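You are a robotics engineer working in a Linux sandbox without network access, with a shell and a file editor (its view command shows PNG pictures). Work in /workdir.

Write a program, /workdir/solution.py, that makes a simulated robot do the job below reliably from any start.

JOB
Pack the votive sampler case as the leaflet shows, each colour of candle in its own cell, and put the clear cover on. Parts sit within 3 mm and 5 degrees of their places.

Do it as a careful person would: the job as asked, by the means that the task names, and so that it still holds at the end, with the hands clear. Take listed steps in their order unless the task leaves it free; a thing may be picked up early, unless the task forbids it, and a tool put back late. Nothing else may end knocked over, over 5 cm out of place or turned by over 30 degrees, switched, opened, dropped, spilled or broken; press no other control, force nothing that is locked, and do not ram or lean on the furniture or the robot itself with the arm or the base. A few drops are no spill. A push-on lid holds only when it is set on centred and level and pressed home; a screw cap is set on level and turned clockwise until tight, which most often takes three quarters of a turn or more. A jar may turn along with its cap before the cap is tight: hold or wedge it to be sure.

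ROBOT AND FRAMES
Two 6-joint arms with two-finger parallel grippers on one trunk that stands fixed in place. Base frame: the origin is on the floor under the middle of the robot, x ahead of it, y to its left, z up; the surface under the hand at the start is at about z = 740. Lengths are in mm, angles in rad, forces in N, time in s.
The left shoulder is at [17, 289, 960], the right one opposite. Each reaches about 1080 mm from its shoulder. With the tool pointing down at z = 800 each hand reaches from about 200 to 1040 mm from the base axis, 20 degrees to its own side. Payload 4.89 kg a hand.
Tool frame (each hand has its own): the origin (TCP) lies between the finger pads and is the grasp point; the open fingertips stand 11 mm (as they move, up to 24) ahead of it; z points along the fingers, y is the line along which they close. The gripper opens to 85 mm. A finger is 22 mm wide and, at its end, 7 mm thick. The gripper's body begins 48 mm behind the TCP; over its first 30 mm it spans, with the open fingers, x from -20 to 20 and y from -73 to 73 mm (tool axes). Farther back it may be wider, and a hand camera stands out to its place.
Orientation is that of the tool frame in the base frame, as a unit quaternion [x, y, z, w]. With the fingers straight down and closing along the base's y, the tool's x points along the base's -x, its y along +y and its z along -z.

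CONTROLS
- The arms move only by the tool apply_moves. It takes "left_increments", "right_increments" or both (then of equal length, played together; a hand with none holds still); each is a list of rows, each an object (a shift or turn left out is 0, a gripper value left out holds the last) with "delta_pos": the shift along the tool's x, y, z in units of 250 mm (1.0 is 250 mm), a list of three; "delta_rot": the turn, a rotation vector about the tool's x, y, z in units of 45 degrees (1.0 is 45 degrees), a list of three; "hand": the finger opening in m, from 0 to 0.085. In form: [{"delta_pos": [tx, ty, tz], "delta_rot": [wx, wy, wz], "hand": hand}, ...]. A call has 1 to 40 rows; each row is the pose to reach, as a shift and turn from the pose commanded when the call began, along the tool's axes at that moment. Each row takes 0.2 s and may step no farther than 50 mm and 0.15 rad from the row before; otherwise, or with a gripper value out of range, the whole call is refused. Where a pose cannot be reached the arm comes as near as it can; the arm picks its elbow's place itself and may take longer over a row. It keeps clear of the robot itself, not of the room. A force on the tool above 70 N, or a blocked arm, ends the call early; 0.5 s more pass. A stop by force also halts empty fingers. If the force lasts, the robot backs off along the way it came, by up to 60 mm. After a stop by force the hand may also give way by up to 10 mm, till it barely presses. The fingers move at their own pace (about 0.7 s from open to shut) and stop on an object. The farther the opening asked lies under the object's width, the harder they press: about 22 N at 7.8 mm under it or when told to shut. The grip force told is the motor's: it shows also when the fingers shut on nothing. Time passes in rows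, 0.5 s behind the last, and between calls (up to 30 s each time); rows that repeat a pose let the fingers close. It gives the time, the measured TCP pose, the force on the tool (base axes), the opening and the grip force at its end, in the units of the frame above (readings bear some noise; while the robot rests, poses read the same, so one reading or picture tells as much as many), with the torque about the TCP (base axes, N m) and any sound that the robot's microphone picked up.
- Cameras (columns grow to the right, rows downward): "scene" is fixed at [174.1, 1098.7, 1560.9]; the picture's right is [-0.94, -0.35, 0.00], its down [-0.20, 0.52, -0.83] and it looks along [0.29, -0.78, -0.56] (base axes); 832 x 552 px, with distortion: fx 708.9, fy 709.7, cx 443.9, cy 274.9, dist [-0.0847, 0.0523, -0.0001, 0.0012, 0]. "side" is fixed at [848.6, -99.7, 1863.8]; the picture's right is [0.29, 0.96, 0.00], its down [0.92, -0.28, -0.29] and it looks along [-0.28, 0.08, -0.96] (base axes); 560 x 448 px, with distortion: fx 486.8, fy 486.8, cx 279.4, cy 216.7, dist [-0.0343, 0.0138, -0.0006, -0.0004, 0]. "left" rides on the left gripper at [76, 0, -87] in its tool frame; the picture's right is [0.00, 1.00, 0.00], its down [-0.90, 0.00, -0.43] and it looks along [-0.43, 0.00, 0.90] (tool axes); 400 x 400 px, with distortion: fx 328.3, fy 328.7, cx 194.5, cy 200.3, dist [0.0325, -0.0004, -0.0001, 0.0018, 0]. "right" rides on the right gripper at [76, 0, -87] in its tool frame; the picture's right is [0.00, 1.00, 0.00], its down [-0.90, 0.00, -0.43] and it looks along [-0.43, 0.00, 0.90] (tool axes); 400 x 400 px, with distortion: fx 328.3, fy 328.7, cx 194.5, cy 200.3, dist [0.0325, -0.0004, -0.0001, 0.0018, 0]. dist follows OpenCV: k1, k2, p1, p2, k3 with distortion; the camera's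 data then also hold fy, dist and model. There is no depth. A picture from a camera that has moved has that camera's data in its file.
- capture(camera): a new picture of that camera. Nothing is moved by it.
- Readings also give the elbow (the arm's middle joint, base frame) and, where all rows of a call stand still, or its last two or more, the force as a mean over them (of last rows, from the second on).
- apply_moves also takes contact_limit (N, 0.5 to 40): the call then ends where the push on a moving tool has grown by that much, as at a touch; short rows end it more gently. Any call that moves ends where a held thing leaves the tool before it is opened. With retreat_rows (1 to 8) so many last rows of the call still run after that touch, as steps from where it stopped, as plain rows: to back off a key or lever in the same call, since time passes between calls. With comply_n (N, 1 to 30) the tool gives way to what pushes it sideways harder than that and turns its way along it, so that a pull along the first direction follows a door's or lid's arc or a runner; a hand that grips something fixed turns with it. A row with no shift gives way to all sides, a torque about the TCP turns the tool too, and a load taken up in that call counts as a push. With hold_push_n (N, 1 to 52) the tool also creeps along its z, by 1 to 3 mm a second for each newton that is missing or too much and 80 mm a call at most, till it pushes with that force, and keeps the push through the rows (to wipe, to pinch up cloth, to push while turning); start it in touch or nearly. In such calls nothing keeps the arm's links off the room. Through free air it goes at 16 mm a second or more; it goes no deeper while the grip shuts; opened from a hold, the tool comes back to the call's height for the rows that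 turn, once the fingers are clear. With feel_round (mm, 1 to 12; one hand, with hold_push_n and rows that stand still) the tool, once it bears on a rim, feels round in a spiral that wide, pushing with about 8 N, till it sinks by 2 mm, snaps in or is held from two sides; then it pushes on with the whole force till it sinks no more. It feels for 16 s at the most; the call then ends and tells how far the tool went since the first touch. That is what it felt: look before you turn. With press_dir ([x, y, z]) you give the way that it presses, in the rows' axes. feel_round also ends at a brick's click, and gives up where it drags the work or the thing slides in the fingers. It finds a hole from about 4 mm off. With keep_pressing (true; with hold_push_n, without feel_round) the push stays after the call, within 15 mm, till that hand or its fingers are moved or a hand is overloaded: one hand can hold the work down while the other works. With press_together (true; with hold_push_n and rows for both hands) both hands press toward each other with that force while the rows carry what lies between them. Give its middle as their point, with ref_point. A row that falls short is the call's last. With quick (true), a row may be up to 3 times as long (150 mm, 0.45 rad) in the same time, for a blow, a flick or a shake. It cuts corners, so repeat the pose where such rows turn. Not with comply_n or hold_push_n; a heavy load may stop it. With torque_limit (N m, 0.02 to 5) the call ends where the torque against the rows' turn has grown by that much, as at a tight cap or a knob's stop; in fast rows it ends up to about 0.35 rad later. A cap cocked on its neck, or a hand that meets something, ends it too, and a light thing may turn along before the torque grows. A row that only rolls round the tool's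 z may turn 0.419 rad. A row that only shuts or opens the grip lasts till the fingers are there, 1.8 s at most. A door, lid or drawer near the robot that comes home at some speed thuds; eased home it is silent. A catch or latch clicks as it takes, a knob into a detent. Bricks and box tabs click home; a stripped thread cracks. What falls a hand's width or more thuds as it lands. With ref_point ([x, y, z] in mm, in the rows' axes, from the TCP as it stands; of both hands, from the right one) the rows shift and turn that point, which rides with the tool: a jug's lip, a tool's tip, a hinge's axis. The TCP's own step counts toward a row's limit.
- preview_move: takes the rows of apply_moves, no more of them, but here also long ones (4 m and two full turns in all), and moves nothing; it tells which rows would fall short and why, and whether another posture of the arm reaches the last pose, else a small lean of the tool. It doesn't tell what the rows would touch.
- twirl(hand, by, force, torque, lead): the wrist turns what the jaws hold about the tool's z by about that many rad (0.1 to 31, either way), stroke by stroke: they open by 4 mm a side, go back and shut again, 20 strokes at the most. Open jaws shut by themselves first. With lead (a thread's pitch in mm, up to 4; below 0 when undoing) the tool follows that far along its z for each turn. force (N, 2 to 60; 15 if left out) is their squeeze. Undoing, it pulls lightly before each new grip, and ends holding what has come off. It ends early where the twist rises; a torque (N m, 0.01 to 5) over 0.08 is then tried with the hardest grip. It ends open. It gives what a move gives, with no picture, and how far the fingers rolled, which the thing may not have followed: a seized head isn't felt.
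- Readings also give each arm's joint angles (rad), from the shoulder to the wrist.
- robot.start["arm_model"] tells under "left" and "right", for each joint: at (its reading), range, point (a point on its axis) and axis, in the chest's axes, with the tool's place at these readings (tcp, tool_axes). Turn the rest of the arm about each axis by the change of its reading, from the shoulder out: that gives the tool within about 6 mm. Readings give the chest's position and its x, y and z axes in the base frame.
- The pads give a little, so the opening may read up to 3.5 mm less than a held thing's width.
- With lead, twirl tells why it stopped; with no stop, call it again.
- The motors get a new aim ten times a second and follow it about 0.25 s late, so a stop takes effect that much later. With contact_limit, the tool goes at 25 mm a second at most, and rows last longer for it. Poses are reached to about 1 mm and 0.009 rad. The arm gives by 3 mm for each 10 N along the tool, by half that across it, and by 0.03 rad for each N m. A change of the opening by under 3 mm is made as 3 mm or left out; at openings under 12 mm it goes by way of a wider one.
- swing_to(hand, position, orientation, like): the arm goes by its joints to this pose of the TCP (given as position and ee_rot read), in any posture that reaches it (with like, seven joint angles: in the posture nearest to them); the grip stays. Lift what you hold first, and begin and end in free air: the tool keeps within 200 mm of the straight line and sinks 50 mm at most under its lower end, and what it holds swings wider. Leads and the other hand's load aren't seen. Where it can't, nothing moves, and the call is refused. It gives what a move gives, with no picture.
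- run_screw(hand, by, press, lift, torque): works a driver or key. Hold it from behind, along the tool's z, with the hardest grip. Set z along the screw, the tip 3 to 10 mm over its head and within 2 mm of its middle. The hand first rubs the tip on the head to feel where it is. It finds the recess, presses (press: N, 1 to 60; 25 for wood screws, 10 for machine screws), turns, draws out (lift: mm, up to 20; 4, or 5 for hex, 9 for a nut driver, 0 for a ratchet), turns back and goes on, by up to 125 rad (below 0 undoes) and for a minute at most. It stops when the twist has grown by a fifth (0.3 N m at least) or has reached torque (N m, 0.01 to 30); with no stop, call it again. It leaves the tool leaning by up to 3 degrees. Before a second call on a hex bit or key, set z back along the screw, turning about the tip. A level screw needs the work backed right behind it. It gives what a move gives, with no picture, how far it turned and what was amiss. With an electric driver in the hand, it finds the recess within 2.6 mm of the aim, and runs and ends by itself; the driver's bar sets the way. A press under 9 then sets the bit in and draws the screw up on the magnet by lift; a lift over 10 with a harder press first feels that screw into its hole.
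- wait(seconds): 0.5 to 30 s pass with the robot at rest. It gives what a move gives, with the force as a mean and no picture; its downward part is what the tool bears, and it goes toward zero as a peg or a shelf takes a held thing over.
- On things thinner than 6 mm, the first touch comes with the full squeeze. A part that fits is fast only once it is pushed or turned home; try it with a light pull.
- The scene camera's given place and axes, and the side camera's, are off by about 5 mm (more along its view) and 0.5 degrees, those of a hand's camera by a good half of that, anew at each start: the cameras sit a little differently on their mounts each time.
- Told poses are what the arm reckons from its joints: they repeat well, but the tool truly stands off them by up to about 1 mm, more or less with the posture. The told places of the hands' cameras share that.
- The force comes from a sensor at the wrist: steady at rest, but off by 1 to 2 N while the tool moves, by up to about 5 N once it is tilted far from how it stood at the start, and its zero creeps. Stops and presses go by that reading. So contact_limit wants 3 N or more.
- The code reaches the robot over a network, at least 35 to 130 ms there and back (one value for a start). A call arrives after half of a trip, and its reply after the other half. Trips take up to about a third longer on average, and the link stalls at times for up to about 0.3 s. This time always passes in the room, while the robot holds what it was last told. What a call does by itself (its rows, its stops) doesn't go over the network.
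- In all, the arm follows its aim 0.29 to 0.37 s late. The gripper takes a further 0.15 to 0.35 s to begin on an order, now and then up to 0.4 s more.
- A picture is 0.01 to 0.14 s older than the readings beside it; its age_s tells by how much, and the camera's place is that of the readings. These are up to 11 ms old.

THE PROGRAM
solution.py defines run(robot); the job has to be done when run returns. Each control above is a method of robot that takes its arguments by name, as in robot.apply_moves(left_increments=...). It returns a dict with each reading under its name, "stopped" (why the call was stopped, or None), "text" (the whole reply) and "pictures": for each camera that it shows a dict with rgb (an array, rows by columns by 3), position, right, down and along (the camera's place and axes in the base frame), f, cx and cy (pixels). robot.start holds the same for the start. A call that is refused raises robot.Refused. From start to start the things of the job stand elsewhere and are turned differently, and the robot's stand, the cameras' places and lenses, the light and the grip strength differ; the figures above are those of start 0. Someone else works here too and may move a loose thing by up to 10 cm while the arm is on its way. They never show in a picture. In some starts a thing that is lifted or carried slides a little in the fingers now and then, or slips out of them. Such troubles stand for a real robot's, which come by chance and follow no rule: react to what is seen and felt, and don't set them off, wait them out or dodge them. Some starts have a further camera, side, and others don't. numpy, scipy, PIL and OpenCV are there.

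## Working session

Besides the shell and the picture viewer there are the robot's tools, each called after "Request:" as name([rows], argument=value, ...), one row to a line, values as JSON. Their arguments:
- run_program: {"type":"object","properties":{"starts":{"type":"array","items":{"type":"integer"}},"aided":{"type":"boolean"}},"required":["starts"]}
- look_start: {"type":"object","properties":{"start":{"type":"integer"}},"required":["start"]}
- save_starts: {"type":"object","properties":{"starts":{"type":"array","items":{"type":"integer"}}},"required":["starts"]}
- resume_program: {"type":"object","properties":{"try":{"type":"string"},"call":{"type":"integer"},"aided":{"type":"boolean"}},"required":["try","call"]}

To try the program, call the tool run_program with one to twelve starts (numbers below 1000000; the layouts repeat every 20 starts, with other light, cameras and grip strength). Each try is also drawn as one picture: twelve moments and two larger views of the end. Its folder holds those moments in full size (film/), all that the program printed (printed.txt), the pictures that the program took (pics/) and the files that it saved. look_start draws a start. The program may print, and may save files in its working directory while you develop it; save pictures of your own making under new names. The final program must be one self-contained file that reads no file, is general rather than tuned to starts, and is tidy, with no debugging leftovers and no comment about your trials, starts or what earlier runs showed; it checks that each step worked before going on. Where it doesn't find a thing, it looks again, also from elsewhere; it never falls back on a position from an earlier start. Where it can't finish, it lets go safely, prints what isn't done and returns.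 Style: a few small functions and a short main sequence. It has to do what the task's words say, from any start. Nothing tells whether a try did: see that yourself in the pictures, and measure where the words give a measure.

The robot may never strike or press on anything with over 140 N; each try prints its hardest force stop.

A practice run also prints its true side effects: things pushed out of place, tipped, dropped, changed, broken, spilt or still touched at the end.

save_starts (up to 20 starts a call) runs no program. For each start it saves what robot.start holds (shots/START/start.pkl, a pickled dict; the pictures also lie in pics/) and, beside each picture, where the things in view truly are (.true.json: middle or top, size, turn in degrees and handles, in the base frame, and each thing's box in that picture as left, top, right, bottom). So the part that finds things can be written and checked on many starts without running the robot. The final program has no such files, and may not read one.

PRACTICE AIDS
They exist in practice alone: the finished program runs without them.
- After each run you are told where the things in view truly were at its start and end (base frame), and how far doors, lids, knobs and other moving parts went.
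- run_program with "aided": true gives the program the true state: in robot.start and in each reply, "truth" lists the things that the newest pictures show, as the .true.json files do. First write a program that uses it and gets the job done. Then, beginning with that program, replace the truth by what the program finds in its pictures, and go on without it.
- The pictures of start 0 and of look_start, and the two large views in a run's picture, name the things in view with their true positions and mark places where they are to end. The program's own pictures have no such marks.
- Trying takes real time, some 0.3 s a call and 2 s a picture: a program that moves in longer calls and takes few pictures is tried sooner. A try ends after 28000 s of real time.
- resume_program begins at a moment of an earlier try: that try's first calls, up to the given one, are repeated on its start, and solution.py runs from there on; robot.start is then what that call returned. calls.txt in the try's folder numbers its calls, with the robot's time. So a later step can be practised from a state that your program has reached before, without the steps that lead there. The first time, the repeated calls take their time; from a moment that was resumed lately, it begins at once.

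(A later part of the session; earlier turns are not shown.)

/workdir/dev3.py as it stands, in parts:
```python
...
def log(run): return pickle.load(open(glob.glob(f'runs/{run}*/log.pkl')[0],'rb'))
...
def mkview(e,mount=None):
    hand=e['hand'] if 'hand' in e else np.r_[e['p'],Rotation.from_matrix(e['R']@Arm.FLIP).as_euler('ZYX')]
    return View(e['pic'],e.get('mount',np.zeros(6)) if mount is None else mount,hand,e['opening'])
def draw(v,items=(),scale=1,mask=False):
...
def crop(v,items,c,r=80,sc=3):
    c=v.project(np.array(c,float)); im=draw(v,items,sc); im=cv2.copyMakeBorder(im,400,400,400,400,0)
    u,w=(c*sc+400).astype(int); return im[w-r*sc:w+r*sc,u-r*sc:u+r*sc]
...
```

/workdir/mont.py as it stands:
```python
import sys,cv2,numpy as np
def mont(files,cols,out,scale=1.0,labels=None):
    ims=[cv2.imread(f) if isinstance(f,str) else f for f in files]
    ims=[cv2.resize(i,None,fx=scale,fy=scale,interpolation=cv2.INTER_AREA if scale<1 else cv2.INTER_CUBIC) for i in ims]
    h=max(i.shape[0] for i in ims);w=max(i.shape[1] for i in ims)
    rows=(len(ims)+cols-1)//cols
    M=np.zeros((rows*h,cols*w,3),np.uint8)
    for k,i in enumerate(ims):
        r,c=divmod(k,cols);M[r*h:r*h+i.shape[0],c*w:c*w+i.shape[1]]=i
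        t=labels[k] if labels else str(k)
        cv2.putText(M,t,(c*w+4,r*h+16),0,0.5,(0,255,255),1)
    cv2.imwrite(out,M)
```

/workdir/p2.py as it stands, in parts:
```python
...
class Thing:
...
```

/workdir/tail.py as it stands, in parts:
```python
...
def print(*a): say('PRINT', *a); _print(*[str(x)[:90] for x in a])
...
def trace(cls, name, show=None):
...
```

```bash
cd /workdir; cat > brief.sh <<'E'
# brief.sh run : the recovery part of a trace
grep -vE "case \(|ease|seated|stock|handed|set down" runs/$1/trace.txt | awk '/Setback/{n++} n>=1' | awk '/resting/{ if ($0 ~ /err/ || $0 ~ / 0\.[6-9][0-9] /) print; next} /   #/{ if ($0 ~ /q0\.[0-6]/) print; next} /feel/{f=$0; next} /picked|Setback: the fingers|pushed|dragged/{print $0 " <" substr(f,12,18)">"; next} /no way/{next} {print}' | sed -E 's/short divider//; s/resting\? (#[0-9]+) +\([^)]*\) ->/\1/; s/PRINT Setback://' | cut -c1-140
E
for r in 028_start44 028_start45 028_start49; do echo == $r; sh brief.sh $r; done; sh brief.sh 028_start54 | head -12
```

```text
== 028_start44
 411 c242  practice drop of the 
 509 c301    #51 (712.9 376.7 758.8 | -89.8 -0.0 114.5) 0.71  err [-0.2 -0.3  1. ] tilt 109
 523 c309    #54 (713.3 376.6 758.3 | -89.8 -0.1 112.6) 0.73  err [-0.3 -0.5  0.9] tilt 109
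 540 c316 pushed  <  feel 0.1 touch F>
 640 c377    #72 (713.5 415.4 758.8 | -89.9 -0.6 111.1) 0.78  err [-0.6 -0.5  1.7] tilt 109
 654 c386 picked  left (690.7 464.1 846.5 | 90.0 0.3 -21.0) 28.1 <  feel -3.5  F[ 0.>
 720 c414 picked  left (529.1 -165.2 851.7 | 14.3 -0.0 0.1) 2.7 <  feel 0.1  F[-0.2>
 727 c417 !! STOP ['pack'] None ['heard: thud'] (743.5 392.7 887.5 | 85.4 -3.8 -2.1) 28.1
 730 c419  practice drop of the 
 830 c479    #94 (749.6 370.0 749.3 | -94.6 -1.3 71.6) 0.77  err [-0.7 -0.6  1.7] tilt 73
 847 c486 pushed  <  feel 0.0 touch F>
 946 c545    #112 (750.4 416.2 747.8 | -89.9 -0.3 71.0) 0.78  err [-0.7 -0.3  0.4] tilt 71
 963 c556 picked  left (744.6 465.2 845.3 | 90.2 0.5 19.3) 28.1 <  feel -3.5  F[-0.>
1026 c583 picked  left (529.2 -165.4 852.1 | 14.9 -0.0 0.3) 2.7 <  feel 0.0  F[-0.7>
1034 c586 !! STOP ['pack'] None ['heard: thud'] (750.4 205.9 893.4 | -89.7 2.6 0.5) 28.1
1036 c587  practice drop of the 
1135 c645    #134 (759.0 242.0 750.2 | -76.5 3.0 78.1) 0.77  err [ 0.  -0.8  1.1] tilt 80
1152 c652 pushed  <  feel -0.1 touch >
1252 c711    #152 (765.7 214.0 749.8 | -79.2 7.1 87.4) 0.78  err [-0.7 -0.3  0.5] tilt 91
1271 c722 picked  left (744.3 256.2 853.0 | -79.5 7.2 -2.7) 28.1 <  feel -4.1  F[-0.>
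1326 c748 picked  left (529.7 -165.9 851.7 | 14.6 0.0 0.0) 2.7 <  feel -0.4  F[-1.>
1334 c751 !! STOP ['pack'] None ['heard: thud'] (718.2 265.1 894.5 | 57.2 3.8 7.2) 28.1
1336 c753  practice drop of the 
1434 c811    #174 (685.9 265.0 750.0 | 34.1 -8.3 79.6) 0.78  err [-0.4 -0.5  1.5] tilt 85
1454 c821  the fingers missed the  <  feel -1.8 touch >
1550 c878    #194 (687.5 262.4 749.6 | 36.6 -8.3 79.4) 0.79  err [-0.6 -0.7  1.2] tilt 84
1567 c887  the fingers missed the  <  feel -1.3 touch >
1663 c945    #214 (688.8 259.6 749.9 | 39.1 -8.1 78.8) 0.78  err [-0.2 -0.3  1.6] tilt 84
1678 c955  the fingers missed the  <  feel -3.0 touch >
1782 c1017    #234 (691.7 256.5 749.9 | 40.1 -8.2 78.6) 0.79  err [-0.1 -0.3  1.6] tilt 84
1800 c1026  the fingers missed the  <   feel -2.5 touch>
1892 c1080    #254 (694.2 254.0 750.3 | 40.7 -7.8 78.0) 0.77  err [-0.6 -0.1  1.2] tilt 84
1906 c1089  the fingers missed the  <   feel -3.6  F[0.>
2009 c1150    #274 (696.5 251.2 750.0 | 43.1 -7.8 77.0) 0.78  err [-0.7 -0.9  1.1] tilt 84
2027 c1159  the fingers missed the  <   feel -3.3  F[-0>
2128 c1219    #294 (700.7 249.2 750.5 | 43.1 -7.7 78.5) 0.79  err [-0.1  0.2  1.2] tilt 84
2143 c1229  the fingers missed the  <   feel -3.1  F[-1>
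2153 c1234 PRINT Not packed: , glass, glass, glass, glass, glass, glass, glass, red, orange, yellow, green, blue, purple, white, jar, cover
2153 c1234 END cpu 194
== 028_start45
 421 c243  practice drop of the 
 521 c303    #51 (702.8 475.2 746.0 | 84.8 0.0 0.0) 0.98  err [0.2 0.2 0. ] tilt 0
 538 c315 picked  left (704.7 497.6 858.3 | 84.9 0.3 0.2) 2.9 <  feel 0.4  F[-0.3>
 544 c318  practice drop of the 
 642 c377    #71 (715.8 479.6 747.7 | 82.6 0.2 63.7) 0.78  err [-0.1  0.8  0.8] tilt 67
 655 c386  the fingers missed the  <  feel -2.5 touch >
 753 c445    #91 (713.9 483.3 748.2 | 70.6 0.6 65.0) 0.77  err [-0.   1.1  2.1] tilt 69
 766 c453  the fingers missed the  <  feel -2.9 touch >
 866 c514    #111 (714.4 488.6 748.2 | 55.4 0.5 66.4) 0.78  err [0.3 1.  1.8] tilt 70
 881 c524  the fingers missed the  <  feel -3.2  F[ 0.>
 976 c580    #131 (716.4 495.1 747.8 | 36.0 1.7 67.1) 0.79  err [-0.3  0.9  1.2] tilt 72
 993 c591 picked  left (679.4 462.9 847.4 | 35.9 1.6 -22.4) 28.1 <  feel -3.7  F[ 0.>
1050 c619 picked  left (530.5 -165.2 852.4 | 14.3 -0.0 0.1) 2.9 <  feel -0.2  F[ 0.>
1058 c622 !! STOP ['pack'] None ['heard: thud'] (732.4 316.0 893.9 | 68.1 1.0 -1.0) 28.1
1061 c624  practice drop of the 
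1156 c681    #153 (780.4 268.0 751.1 | 125.0 -8.3 93.2) 0.80  err [0.  0.2 1.3] tilt 90
1175 c691 !! STOP ['pack', 'pick'] stopped in row 3 (left hand): the held thing left the tool; the commanded pose is now the measured one []
1175 c691  the fingers missed the  <  feel -3.7  F[-0.>
1274 c750    #173 (775.3 264.9 749.2 | 124.5 -6.7 87.2) 0.79  err [0.6 0.4 0.8] tilt 85
1290 c759  the fingers missed the  <  feel -3.4  F[0.1>
1390 c819    #193 (771.3 262.5 749.8 | 124.7 -6.8 88.9) 0.79  err [0.4 0.4 1.1] tilt 85
1405 c827  the fingers missed the  <  feel -3.6  F[-0.>
1508 c889    #213 (768.2 260.8 750.3 | 122.5 -7.3 90.6) 0.79  err [-0.1  1.1  1.2] tilt 87
1524 c898 !! STOP ['pack', 'pick'] stopped in row 3 (left hand): the held thing left the tool; the commanded pose is now the measured one []
1524 c898  the fingers missed the  <  feel -3.4  F[-0.>
1624 c958    #233 (764.4 259.4 750.3 | 118.5 -7.8 94.3) 0.80  err [0.  0.4 0.3] tilt 91
1640 c967  the fingers missed the  <  feel -1.1 touch >
1736 c1024    #253 (763.2 259.1 750.7 | 118.5 -7.7 94.2) 0.80  err [-0.4  0.5  0.7] tilt 91
1751 c1032  the fingers missed the  <   feel -1.8  F[-1>
1851 c1092    #273 (762.1 259.0 751.2 | 115.8 -8.0 94.9) 0.81  err [0.  0.5 1. ] tilt 91
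1868 c1102  the fingers missed the  <   feel -1.4  F[-1>
1971 c1164    #293 (761.0 260.0 750.8 | 109.4 -7.5 95.4) 0.80  err [ 0.8  0.2 -0.5] tilt 93
1989 c1174 picked  left (768.1 288.3 846.4 | -70.6 7.7 -5.4) 28.1 <   feel -4.3  F[-0>
2063 c1206 picked  left (530.1 -166.2 852.7 | 14.7 -0.2 0.1) 2.9 <   feel 0.1  F[-0.>
2070 c1209 !! STOP ['pack'] None ['heard: thud'] (696.9 325.1 880.0 | 75.9 7.4 -2.5) 28.1
2072 c1210  practice drop of the 
2082 c1215 PRINT Not packed: , glass, glass, glass, glass, glass, glass, glass, red, orange, yellow, green, blue, purple, white, jar, cover
2082 c1215 END cpu 192
== 028_start49
 405 c241  practice drop of the 
 502 c301    #51 (717.8 151.5 741.5 | 82.0 0.0 90.0) 0.76  err [ 0.  -0.8 -2.5] tilt 94
 518 c312 picked  left (738.8 198.9 838.8 | 82.5 0.0 0.0) 28.0 <  feel -3.2  F[ 0.>
 581 c339 picked  left (528.3 -119.2 851.5 | 14.5 0.1 -0.2) 2.9 <  feel -0.3  F[ 0.>
 590 c343  practice drop of the 
 685 c401    #73 (802.4 260.0 747.3 | 89.3 0.4 66.0) 0.77  err [-0.  -0.3  0. ] tilt 70
 702 c407 pushed  <  feel 0.1 touch F>
 793 c462    #91 (797.3 183.6 747.7 | 88.2 -0.0 68.6) 0.79  err [-0.2  0.7  0.8] tilt 71
 813 c469 pushed  <  feel 2.2 touch F>
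 912 c530    #109 (795.3 156.2 746.7 | 88.8 -6.1 71.3) 0.81  err [0.1 0.6 0.2] tilt 74
 931 c537 pushed  <  feel 0.0 touch F>
1030 c597    #127 (783.5 130.3 747.5 | 86.3 0.0 90.0) 0.83  err [0.9 1.2 1.5] tilt 90
1047 c604 dragged  <  feel 0.0 touch F>
1148 c665    #145 (764.7 130.1 747.5 | 87.6 0.0 90.0) 0.81  err [0.3 0.6 1.5] tilt 90
1165 c672 dragged  <  feel -0.1 touch >
1257 c727    #163 (746.7 130.3 747.5 | 89.0 0.0 90.0) 0.82  err [-0.1  0.3  1.5] tilt 90
1275 c737 picked  left (760.3 105.2 842.6 | -90.6 0.0 0.2) 28.0 <  feel -3.7  F[ 0.>
1336 c766 picked  left (573.3 -120.2 852.0 | 14.4 0.1 -0.1) 2.9 <  feel 0.2  F[-0.3>
1342 c768 !! STOP ['pack'] None ['heard: thud'] (825.3 242.4 886.2 | 79.2 6.3 3.6) 28.0
1343 c769  practice drop of the 
1441 c829    #185 (842.4 200.6 747.4 | -96.3 0.1 71.1) 0.77  err [ 0.1 -0.2 -0. ] tilt 71
1457 c836 pushed  <  feel 0.0 touch F>
1549 c892    #203 (838.8 173.9 748.1 | -96.8 0.2 70.7) 0.77  err [0.2 0.5 0.8] tilt 71
1569 c903 picked  left (828.0 125.5 845.5 | -97.3 0.2 -19.3) 28.0 <  feel -4.0  F[-1.>
1630 c930 picked  left (528.2 -119.4 851.7 | 14.6 -0.3 0.4) 2.9 <  feel -0.2  F[-0.>
1637 c933 !! STOP ['pack'] None ['heard: thud'] (798.1 228.6 877.8 | -62.9 8.3 1.9) 28.0
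1638 c934  practice drop of the 
1735 c993    #225 (757.5 246.4 756.3 | -41.5 -4.6 112.6) 0.80  err [ 0.5 -0.1  0.9] tilt 110
1749 c999 dragged  <  feel 4.4 touch F>
1844 c1058    #243 (757.0 245.2 755.8 | -42.3 -4.3 111.7) 0.78  err [0.1 0.5 0.7] tilt 109
1859 c1064 dragged  <   feel 4.4 touch >
1954 c1123    #261 (757.5 243.9 747.5 | -43.7 0.0 90.0) 0.81  err [-0.3  0.1  1.5] tilt 93
1969 c1132 !! STOP ['pack', 'pick'] stopped in row 2 (left hand): the held thing left the tool; the commanded pose is now the measured one [
1969 c1132  the fingers missed the  <   feel -3.8  F[-0>
2073 c1195    #281 (754.1 241.7 747.5 | -41.8 0.0 90.0) 0.80  err [0.1 0.3 1.5] tilt 93
2088 c1204 !! STOP ['pack', 'pick'] stopped in row 3 (left hand): the held thing left the tool; the commanded pose is now the measured one [
2088 c1204  the fingers missed the  <   feel -4.0  F[-0>
2098 c1209 PRINT Not packed: , glass, glass, glass, glass, glass, glass, glass, red, orange, yellow, green, blue, purple, white, jar, cover
2098 c1209 END cpu 190
 411 c241  practice drop of the 
 514 c303    #51 (808.6 262.0 747.5 | -88.1 0.0 90.0) 0.88  err [-0.   1.5  2.5] tilt 104
 523 c307    #52  (809.0 262.3 747.5 | -88.4 0.0 90.0) q0.60 d[-0.3  0.  -0.4 -0.4  0. ] err [-1.  -1.   2.5] tilt 104
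 525 c309    #53  (809.5 262.3 747.5 | -88.1 0.0 90.0) q0.51 d[ 0.1  0.  -0.6  0.3  0. ] err [-0.8 -0.5  2.5] tilt 104
 525 c309  the  is not where it was
 624 c368    #71 (808.5 261.9 747.5 | -88.1 0.0 90.0) 0.89  err [-0.2  1.6  2.5] tilt 104
 633 c372    #72  (809.0 262.1 747.5 | -88.4 0.0 90.0) q0.63 d[-0.2  0.  -0.6 -0.3  0. ] err [-0.8 -0.9  2.5] tilt 104
 635 c374    #73  (809.6 262.2 747.5 | -88.3 0.0 90.0) q0.51 d[-0.   0.  -0.6  0.1  0. ] err [-0.8 -0.4  2.5] tilt 104
 635 c374  the  is not where it was
 730 c431    #91 (808.6 262.2 747.5 | -88.0 0.0 90.0) 0.89  err [0.1 1.5 2.5] tilt 104
 738 c434    #92  (809.0 262.2 747.5 | -88.5 0.0 90.0) q0.59 d[ 0.   0.  -0.4 -0.4  0. ] err [-0.8 -0.9  2.5] tilt 104
 738 c434  the  is not where it was
```

```bash
cd /workdir; rm -f v/a.png; cat > t_r.py <<'E'
from dev3 import *
ims=[]
for run,ns in (('028_start44',(174,176,256)),('028_start45',(71,73,153,155,175)),('028_start49',(225,263)),('028_start54',(51,53))):
    l=log(run)
    for n in ns:
        e=l[n]; f=e['fits'][-1]; v=mkview(e); c=Thing('short divider',f['at']).middle
        im=crop(v,[(f['name'],f['at'])],c,r=120,sc=2) if f.get('resting') else cv2.resize(draw(v,[(f['name'],f['at'])],2),(480,480))
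        ims.append(im); print(run,n,e['hand'][:3],np.degrees(e['hand'][3:]),e['opening'])
mont(ims,4,'v/a.png')
E
OMP_NUM_THREADS=1 python3 t_r.py
```

```text
028_start44 174 [681.7 223.1 957.8] [65.5  -0.06  0.1 ] 85.1
028_start44 176 [653.  235.3 786.5] [ 34.24  -8.36 -10.4 ] 48.3
028_start44 256 [672.5 228.  788.6] [ 40.36  -7.55 -11.84] 48.3
028_start45 71 [690.1 452.2 957.9] [85.38 -0.08  0.08] 85.3
028_start45 73 [717.  529.  790.2] [ 82.69   0.3  -26.22] 47.9
028_start45 153 [689.9 250.2 958.3] [67.82 -0.06  0.1 ] 85.3
028_start45 155 [819.2 240.5 785.4] [-55.18   8.27  -2.77] 48.2
028_start45 175 [815.5 227.3 784.5] [-55.64   6.88   2.72] 47.9
028_start49 225 [741.2 208.5 958.1] [64.58  0.1   0.06] 85.1
028_start49 263 [711.8 268.2 788.6] [-44.05   0.11  -0.04] 48.0
028_start54 51 [784.2 234.9 958. ] [67.16 -0.19  0.29] 85.1
028_start54 53 [795.5 232.8 788. ] [-88.54   0.     0.  ] 47.9
```

View /workdir/v/a.png

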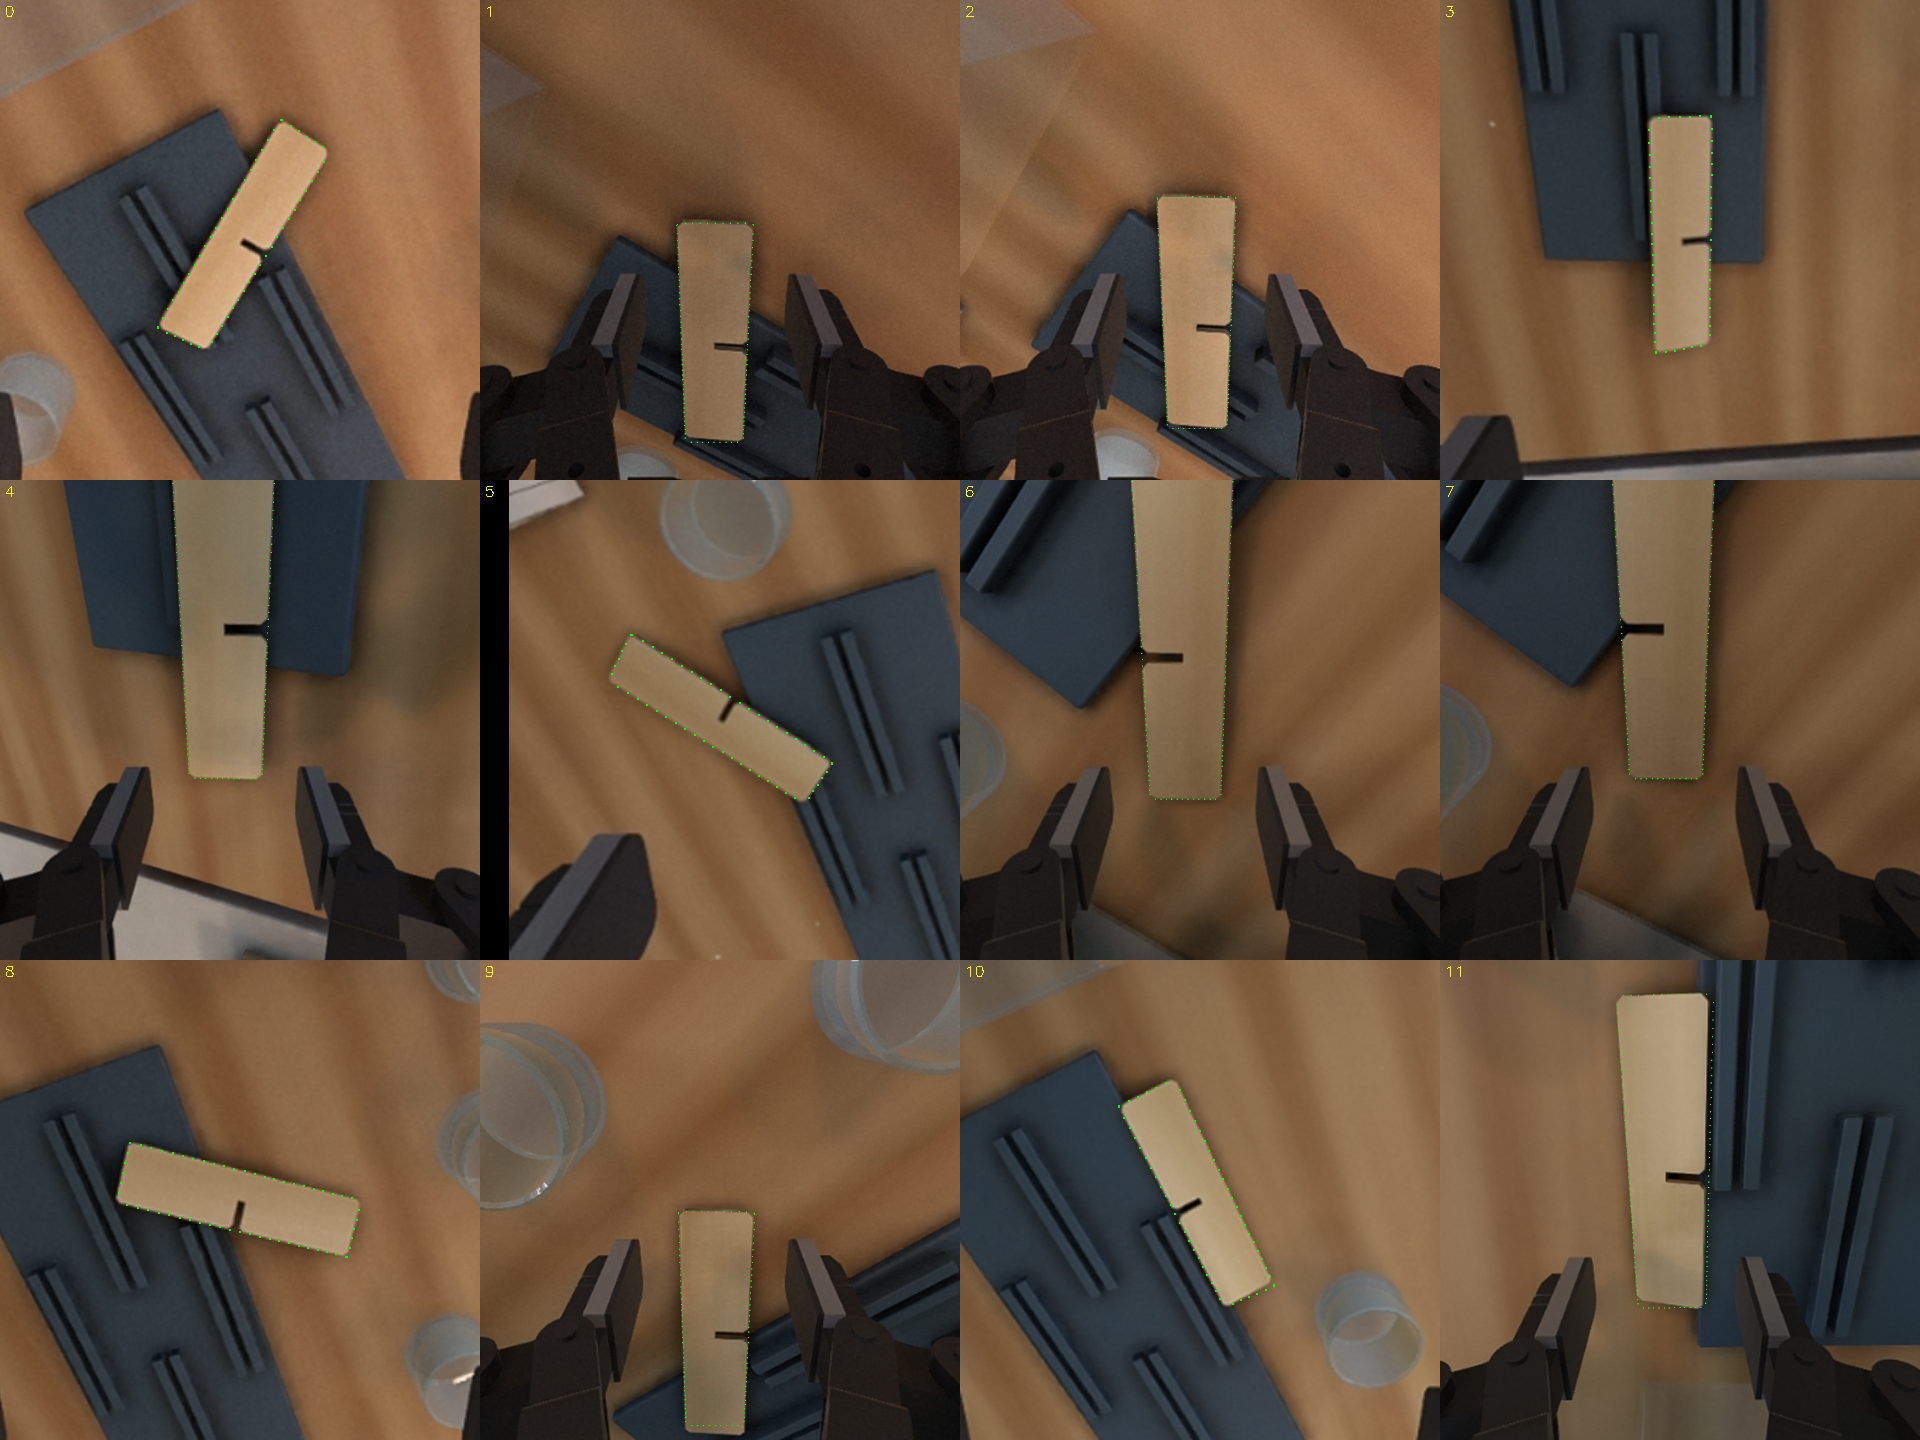

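```bash
cd /workdir && wc -l p1.py p2.py && cat p1.py
```

```text
  336 p1.py
  624 p2.py
  960 total
"""Packs the votive sampler case: dividers, glasses, candles, match jar and clear cover.

Lengths are in mm, angles in rad.  A pose is (x, y, z, yaw, pitch, roll) in the base frame and
places the middle of a thing's underside.  Everything is found with the two hand cameras.
"""
import warnings
from collections import namedtuple
from contextlib import suppress
from functools import cached_property
from itertools import product

import cv2
import numpy as np
from scipy import ndimage
from scipy.spatial.transform import Rotation

warnings.filterwarnings('ignore', 'Gimbal lock')

TABLE = 740.0
UP = np.array([0.0, 0.0, 1.0])


# ---------------------------------------------------------------- geometry

def wrap(angle, period=2 * np.pi):
    return (angle + period / 2) % period - period / 2


def heading(yaw):
    return np.array([np.cos(yaw), np.sin(yaw), 0.0])


def pose(x, y, z, yaw=0.0, pitch=0.0):
    return np.array([x, y, z, yaw, pitch, 0.0])


def axes(at):
    return Rotation.from_euler('ZYX', at[3:6]).as_matrix()


def place(points, at):
    """Points of a thing's own frame, in the base frame."""
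    return np.asarray(points, float) @ axes(at).T + at[:3]


def local(points, at):
    return (np.asarray(points, float) - at[:3]) @ axes(at)


def absolute(at, frame):
    """A pose given in a frame, in the base frame."""
    return np.r_[place(at[:3], frame), Rotation.from_matrix(axes(frame) @ axes(at)).as_euler('ZYX')]


def relative(at, frame):
    return np.r_[local(at[:3], frame), Rotation.from_matrix(axes(frame).T @ axes(at)).as_euler('ZYX')]


def raised(at, height):
    return at + pose(0, 0, height)


def backed(at, distance):
    """The pose moved along its own z."""
    return absolute(pose(0, 0, distance), at)


def tilt(at):
    return np.arccos(np.cos(at[4]) * np.cos(at[5]))


def corners(xs, ys, zs):
    return np.array([(x, y, z) for x in xs for y in ys for z in zs], float)


def box(x, y, *zs):
    return corners((-x, x), (-y, y), zs)


def rings(*levels):
    return np.array([heading(a) * r + UP * z for r, z in levels for a in np.arange(36) * np.pi / 18])


def outside(points, half):
    """Level distance of points from a centred disc (half = [radius]) or rectangle; negative within."""
    if len(half) == 1:
        return np.hypot(points[..., 0], points[..., 1]) - half[0]
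    return (np.abs(points[..., :2]) - half).max(-1)


def fingertip(opening):
    """How far the fingertips stand ahead of the TCP."""
    return np.interp(opening, (20, 37, 46, 60, 85), (24, 22.6, 21.4, 18.8, 11))


def fingers(opening):
    """Convex pieces of the fingers in the hand's frame: from the TCP, x away from the camera and z toward the wrist."""
    gap, tip = opening / 2, -fingertip(opening)
    pad = corners((-11, 0, 11), (gap, gap + 7), (tip, tip + 38))
    link = np.vstack([corners((-8, 8), (gap + 7, gap + 11), (tip + 10,)), corners((-16, 16), (gap + 3, gap + 24), (tip + 50,))])
    knuckle = np.vstack([corners((-10, 10), (gap + 20, gap + 42), (tip + 36,)), corners((-20, 20), (gap + 3, 78), (48,))])
    return [part * (1, side, 1) for part in (pad, link, knuckle) for side in (1, -1)]


# ---------------------------------------------------------------- the things

# half, height: the room it takes up.  width: between the fingers.  grip: where the fingertips go, along it and above
# its underside.  outlines: convex pieces that show in a picture, the whole first, each with the mix of View.channels
# in which it exceeds its surroundings (None: any edge will do).  presses: points on its top for pressing it home.
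# mark: points that tell its top from its bottom, with the mix in which they exceed their match at the other end.
Kind = namedtuple('Kind', 'half height width grip outlines presses mark', defaults=[(), ()])
DARK, PALE, BLUISH, BROWN = (-.6, -.6, -.3, 0), (.7, .7, 0, 0), (-.5, 0, .5, 1), (0, 0, 0, -1)
CANDLE = Kind((18.5,), 46, 37, (0, 36.5), [(rings((17, 0), (18.5, 45.5)), None), (rings((18.5, 45.5)), None)])
TINTS = {'red': (.88, .39, -.38), 'orange': (.35, -.43, -.11), 'yellow': (-.12, -.76, .16), 'green': (-.81, -.24, -.25),
         'blue': (-.72, .90, -.12), 'purple': (.22, 1.1, -.25), 'white': (-.20, .20, .40), 'glass': (-.21, .27, .05)}
KINDS = {
    **{colour: CANDLE for colour in TINTS},
    'glass': Kind((23,), 40, 46, (0, 30.5), [(rings((23, 0), (23, 40)), None), (rings((23, 40)), None)],
                  mark=(corners((-10, 0, 10), (-8, 0, 8), (39,)), BROWN)),
    'jar': Kind((20.5,), 64, 41, (0, 33), [(rings((20.5, 0), (20.5, 47), (15.8, 64)), None),
                                           (rings((20.5, 47), (15.8, 64)), None), (rings((15.8, 64)), None)]),
    'long divider': Kind((116, 1.5), 28, 3, (-37, 13), [(box(116, 1.5, 0, 28), PALE)], (-88, 88),
                         (corners((-59, 0, 59), (1.5,), (18, 21, 24)), DARK)),
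    'short divider': Kind((57, 1.5), 28, 3, (22, 13), [(box(57, 1.5, 0, 28), PALE)], (-30, 30),
                          (corners((0,), (1.5,), (4, 7, 10)), DARK)),
    'cover': Kind((127, 68), 93, 14, (0, 75), [(np.vstack([box(17, 6, 71), box(19, 7, 93)]), DARK),
                                                 (box(19, 7, 93), None)], (0,)),
    'case': Kind((126.5, 67.5), 34, 0, (), [(np.vstack([box(126.5, 67.5, 0, 5), box(121.5, 62.5, 34)]), BLUISH),
                                            (box(116.5, 57.5, 34), DARK)]),
    'rack': Kind((126, 52), 6, 0, (), [(box(126, 52, 0, 6), BLUISH)]),
    'rail': Kind((45, 7.5), 9, 0, (), []),
}
LOOKALIKES = {'white': 'glass', 'long divider': 'short divider'}
RACK_SLOTS = {'long divider': [(0, 40), (0, -40)], 'short divider': [(0, 40), (0, -40), (66, 0), (-66, 0)]}

# The leaflet's steps: each part with its seat in the case (x to the right, y to the back).
COLOURS = ('red', 'orange', 'yellow', 'green', 'blue', 'purple', 'white')
CELLS = [(x, y) for y in (29.5, -29.5) for x in (-88.5, -29.5, 29.5, 88.5)]
STEPS = [('long divider', pose(0, 0, 5)),
         *[('short divider', pose(x, 0, 5, np.pi / 2)) for x in (-59, 0, 59)],
         *[('glass', pose(*cell, 5)) for cell in CELLS[:7]],
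         *[(colour, pose(*cell, 10)) for colour, cell in zip(COLOURS, CELLS)],
         ('jar', pose(*CELLS[7], 5)),
         ('cover', pose(0, 0, 5))]


# ---------------------------------------------------------------- pictures

def sample(image, uv):
    uv = np.asarray(uv, np.float32)
    values = cv2.remap(image, uv.reshape(-1, uv.shape[-2], 2), None, cv2.INTER_LINEAR)
    return values.reshape(uv.shape[:-1] + image.shape[2:])


def ramp(value, low, high):
    return np.clip((value - low) / (high - low), 0, 1).astype(np.float32)


class View:
    """A hand camera's picture.  The mount corrects the camera's told place: a shift (mm) and a turn (1/200 rad)."""

    def __init__(self, picture, mount, hand, opening):
        self.picture, self.mount = picture, mount
        self.blocked = [place(part, hand) for part in fingers(opening)]
        self.rgb = picture['rgb'].astype(np.float32)
        self.told = np.array([picture[k] for k in ('right', 'down', 'along')])
        self.eye = np.array(picture['position'])

    def project(self, points, correction=0):
        mount = self.mount + correction
        turn = cv2.Rodrigues(mount[3:] / 200)[0] @ self.told
        q = (points - (self.eye + mount[:3] @ self.told)) @ turn.T
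        x, y = (q[..., k] / np.maximum(q[..., 2], 1) for k in (0, 1))
        k1, k2, p1, p2, _ = self.picture['dist']
        r = np.minimum(x * x + y * y, 2)
        g = 1 + k1 * r + k2 * r * r
        u = x * g + 2 * p1 * x * y + p2 * r
        v = y * g + 2 * p2 * x * y + p1 * r
        u, v = u + 2 * p2 * x * x, v + 2 * p1 * y * y
        return np.stack([self.picture['cx'] + self.picture['f'] * u, self.picture['cy'] + self.picture['fy'] * v], -1)

    def clear(self, margin=5):
        """1 where the picture shows the room; 0 at its border and where the fingers or their load block the view."""
        mask = np.pad(np.ones(np.subtract(self.rgb.shape[:2], 8), np.float32), 4)
        for points in self.blocked:
            hull = cv2.convexHull(np.clip(self.project(points), -3000, 3000).astype(np.int32))
            cv2.fillConvexPoly(mask, hull, 0)
            cv2.polylines(mask, [hull], True, 0, margin)
        return mask

    @cached_property
    def tint(self):
        """Log red/green, log blue/green and log brightness, each less that of the table top."""
        log = np.log(cv2.GaussianBlur(self.rgb, (0, 0), .8) + 6)
        tint = np.dstack([log[..., 0] - log[..., 1], log[..., 2] - log[..., 1], log.mean(2)])
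        wood = (tint[..., 0] > .1) & (tint[..., 0] < .5) & (tint[..., 1] < -.22) & (tint[..., 1] > -.6)
        if wood.sum() < 2000:
            return tint - np.float32((.29, -.36, 4.6))
        wood &= tint[..., 2] > np.percentile(tint[wood, 2], 90) - .6
        return tint - np.median(tint[wood], 0)

    @cached_property
    def channels(self):
        """Red, green, blue, and a blueness that shadows leave alone."""
        return np.dstack([self.rgb, 100 * self.tint[..., 1]])

    def likeness(self, name):
        """How much each pixel looks like that thing, from 0 to 1."""
        red, blue, light = np.moveaxis(self.tint, 2, 0)
        if name == 'table':
            return ramp(np.hypot(red, blue), .26, .18) * ramp(light, -.9, -.7)
        if name == 'case':
            return ramp(light, -.25, -.6) * ramp(red, -.3, -.15) * ramp(blue, .06, .14)
        if name == 'rack':
            return ramp(light, -.1, -.4) * ramp(blue - red, .6, .9)
        if name == 'cover':
            return ramp(light - cv2.blur(light, (61, 61)), -.1, -.3) * ramp(red, -.15, -.05) * ramp(red, .6, .4)
        if name in RACK_SLOTS:
            return ramp(light, -.1, .35) * ramp(np.hypot(red + .06, blue - .04), .2, .1)
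        if name == 'jar':
            detail = np.abs(light - cv2.GaussianBlur(light, (0, 0), 2))
            return ramp(cv2.GaussianBlur(detail, (0, 0), 2), .012, .035) * ramp(np.hypot(red, blue), .65, .45)
        want = np.float32(TINTS[name])
        size = np.hypot(*want[:2])
        along = (red * want[0] + blue * want[1]) / size ** 2
        across = np.abs(red * want[1] - blue * want[0]) / size
        darkest = .15 if name == 'white' else want[2] - .4
        return (ramp(along, .3, .7) * ramp(along, 2.4, 1.8) * ramp(across, .12 + .25 * size, .06 + .12 * size)
                * ramp(light, darkest - .2, darkest))


# ---------------------------------------------------------------- finding things roughly

STEP = 3.0
GRID = np.dstack(np.meshgrid(np.arange(220, 1250, STEP), np.arange(-820, 700, STEP), [0.0]))


def plan_view(views, name, *heights):
    """How much the views agree that a place has the thing's look at all these heights: -0.5 to 0.5."""
    total, weights = -2e-4, 1e-3
    for view in views:
        like, clear = view.likeness(name), view.clear(margin=11)
        layers = [view.project(GRID + UP * (TABLE + h)) for h in heights]
        steep = (view.eye[2] - TABLE) / np.linalg.norm(GRID + UP * TABLE - view.eye, axis=2)
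        weight = np.min([sample(clear, uv) for uv in layers], 0) * steep ** 4
        total = total + weight * (np.min([sample(like, uv) for uv in layers], 0) - .5)
        weights = weights + weight
    return np.float32(total / weights)


def spot(views, name, allowed=1, edge=0, before=()):
    """Likely places of a thing, as (score, pose), best first, leaving out what the views from before show too.

    A divider is sought lying flat, or standing with its upper edge at the height given.
    """
    kind = KINDS[name]
    half, heights = {'case': ((121.5, 62.5), (5, 34)), 'rack': (kind.half, (5,)), 'cover': ((19, 7), (71, 92)),
                     'jar': (kind.half, (10, 40))}.get(name, (kind.half, (3, kind.height - 3)))
    if name in RACK_SLOTS:
        half, heights = ((half[0], 2), (edge,)) if edge else ((half[0], 14), (5,))
    seen, band = plan_view(views, name, *heights) - plan_view(before, name, *heights), min(14, half[-1] * .6 + 3)
    span = np.arange(-int((sum(half) + band) / STEP), int((sum(half) + band) / STEP) + 1) * STEP
    patch = np.dstack(np.meshgrid(span, span, [0.0]))
    yaws = np.arange(0, np.pi, .06) if len(half) == 2 else [0.0]
    scores = []
    for yaw in yaws:
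        gap = outside(local(patch, pose(0, 0, 0, yaw)), half)
        inner, outer = (gap < 0) & (gap > -band), (gap > 1.5) & (gap < band)
        scores.append(cv2.filter2D(seen, -1, inner / inner.sum() - outer / outer.sum(), borderType=cv2.BORDER_CONSTANT))
    best, turn = np.max(scores, 0) * allowed, np.take(yaws, np.argmax(scores, 0))
    peaks = (best == ndimage.maximum_filter(best, int(2.6 * half[0] / STEP))) & (best > .1)
    found = [(score, pose(x, y, TABLE, yaw)) for score, (x, y, _), yaw in zip(best[peaks], GRID[peaks], turn[peaks])]
    return sorted(found, key=lambda f: -f[0])


# ---------------------------------------------------------------- measuring things by their outlines

def outline(view, hull, state):
    """Points along a hull's outline (own frame), with their pixels and outward normals in the picture."""
    def pixels(points):
        return view.project(place(points, state[:6]), state[6:])

    ring = hull[cv2.convexHull(pixels(hull).astype(np.float32), returnPoints=False)[:, 0]]
    sides = np.roll(ring, -1, 0) - ring
    counts = np.maximum(2, 60 * np.linalg.norm(sides, axis=1) / np.linalg.norm(view.eye - state[:3])).astype(int)
    along = np.concatenate([(np.arange(n) + 1) / (n + 1) for n in counts])[:, None]
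    sides = np.repeat(sides, counts, 0)
    points = np.repeat(ring, counts, 0) + along * sides
    tangent = pixels(points + sides * 1e-3) - pixels(points)
    return points, pixels(points), tangent[:, ::-1] * (1, -1) / (np.linalg.norm(tangent, axis=1)[:, None] + 1e-9)


def edges(view, uv, normals, reach, contrast):
    """For each pixel, the best edge along its normal, and whether there is one."""
    offsets = np.arange(-reach - 3, reach + 3.1, .5)
    line = uv[:, None] + offsets[:, None] * normals[:, None]
    profile = np.mean([sample(view.channels, line + k * normals[:, None, ::-1] * (1, -1)) for k in (-1, 0, 1)], 0)
    fall = -2 * ndimage.gaussian_filter1d(profile, 1.6, axis=1, order=1)
    strength = np.linalg.norm(fall[..., :3], axis=2) if contrast is None else fall @ contrast
    peaks = strength * (strength == ndimage.maximum_filter1d(strength, 3, axis=1)) * (np.abs(offsets) <= reach)
    best = np.clip((peaks * np.exp(-(offsets / reach) ** 2)).argmax(1), 1, len(offsets) - 2)
    rows = np.arange(len(uv))
    a, b, c = (strength[rows, best + k] for k in (-1, 0, 1))
    offset = offsets[best] + .25 * np.clip((a - c) / np.minimum(a - 2 * b + c, -1e-6), -2, 2)
    return uv + offset[:, None] * normals, peaks[rows, best] > 2


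def fit(views, name, guess, slack, reaches=(10, 6, 4, 2.5, 2), mount_slack=np.zeros(6)):
    """Fits a pose to the edges in the views; slack says how far each figure may stray from the guess.

    Returns the pose, the share of the outline that lies on edges, and a correction of the camera's mount.
    """
    start, scale = np.r_[guess, np.zeros(6)], np.r_[slack, mount_slack]
    steps, state = np.diag(scale)[scale > 0], start.copy()
    masks = [view.clear() for view in views]
    for reach in reaches:
        matches, shown = [], 0
        for view, mask in zip(views, masks):
            for hull, contrast in KINDS[name].outlines[:1 if reach > 3 else None]:
                points, uv, normals = outline(view, hull, state)
                target, found = edges(view, uv, normals, reach, contrast)
                free = sample(mask, uv) > .99
                found &= free & (sample(mask, target) > .99)
                matches.append((view, points[found], target[found], normals[found]))
                shown += free.sum()

        def misses(x):
            return np.concatenate([((v.project(place(p, x[:6]), x[6:]) - t) * n).sum(1) for v, p, t, n in matches])

        for _ in range(4):
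            miss = misses(state)
            slope = np.array([(misses(state + step * 1e-3) - miss) * 1e3 for step in steps])
            weighted = slope / (miss ** 2 + (.25 * reach) ** 2)
            strayed = (state - start)[scale > 0] / scale[scale > 0]
            state = state - np.linalg.solve(weighted @ slope.T + np.eye(len(steps)), weighted @ miss + strayed) @ steps
    return state[:6], (np.abs(misses(state)) < 1).sum() / max(shown, 40), state[6:]
```

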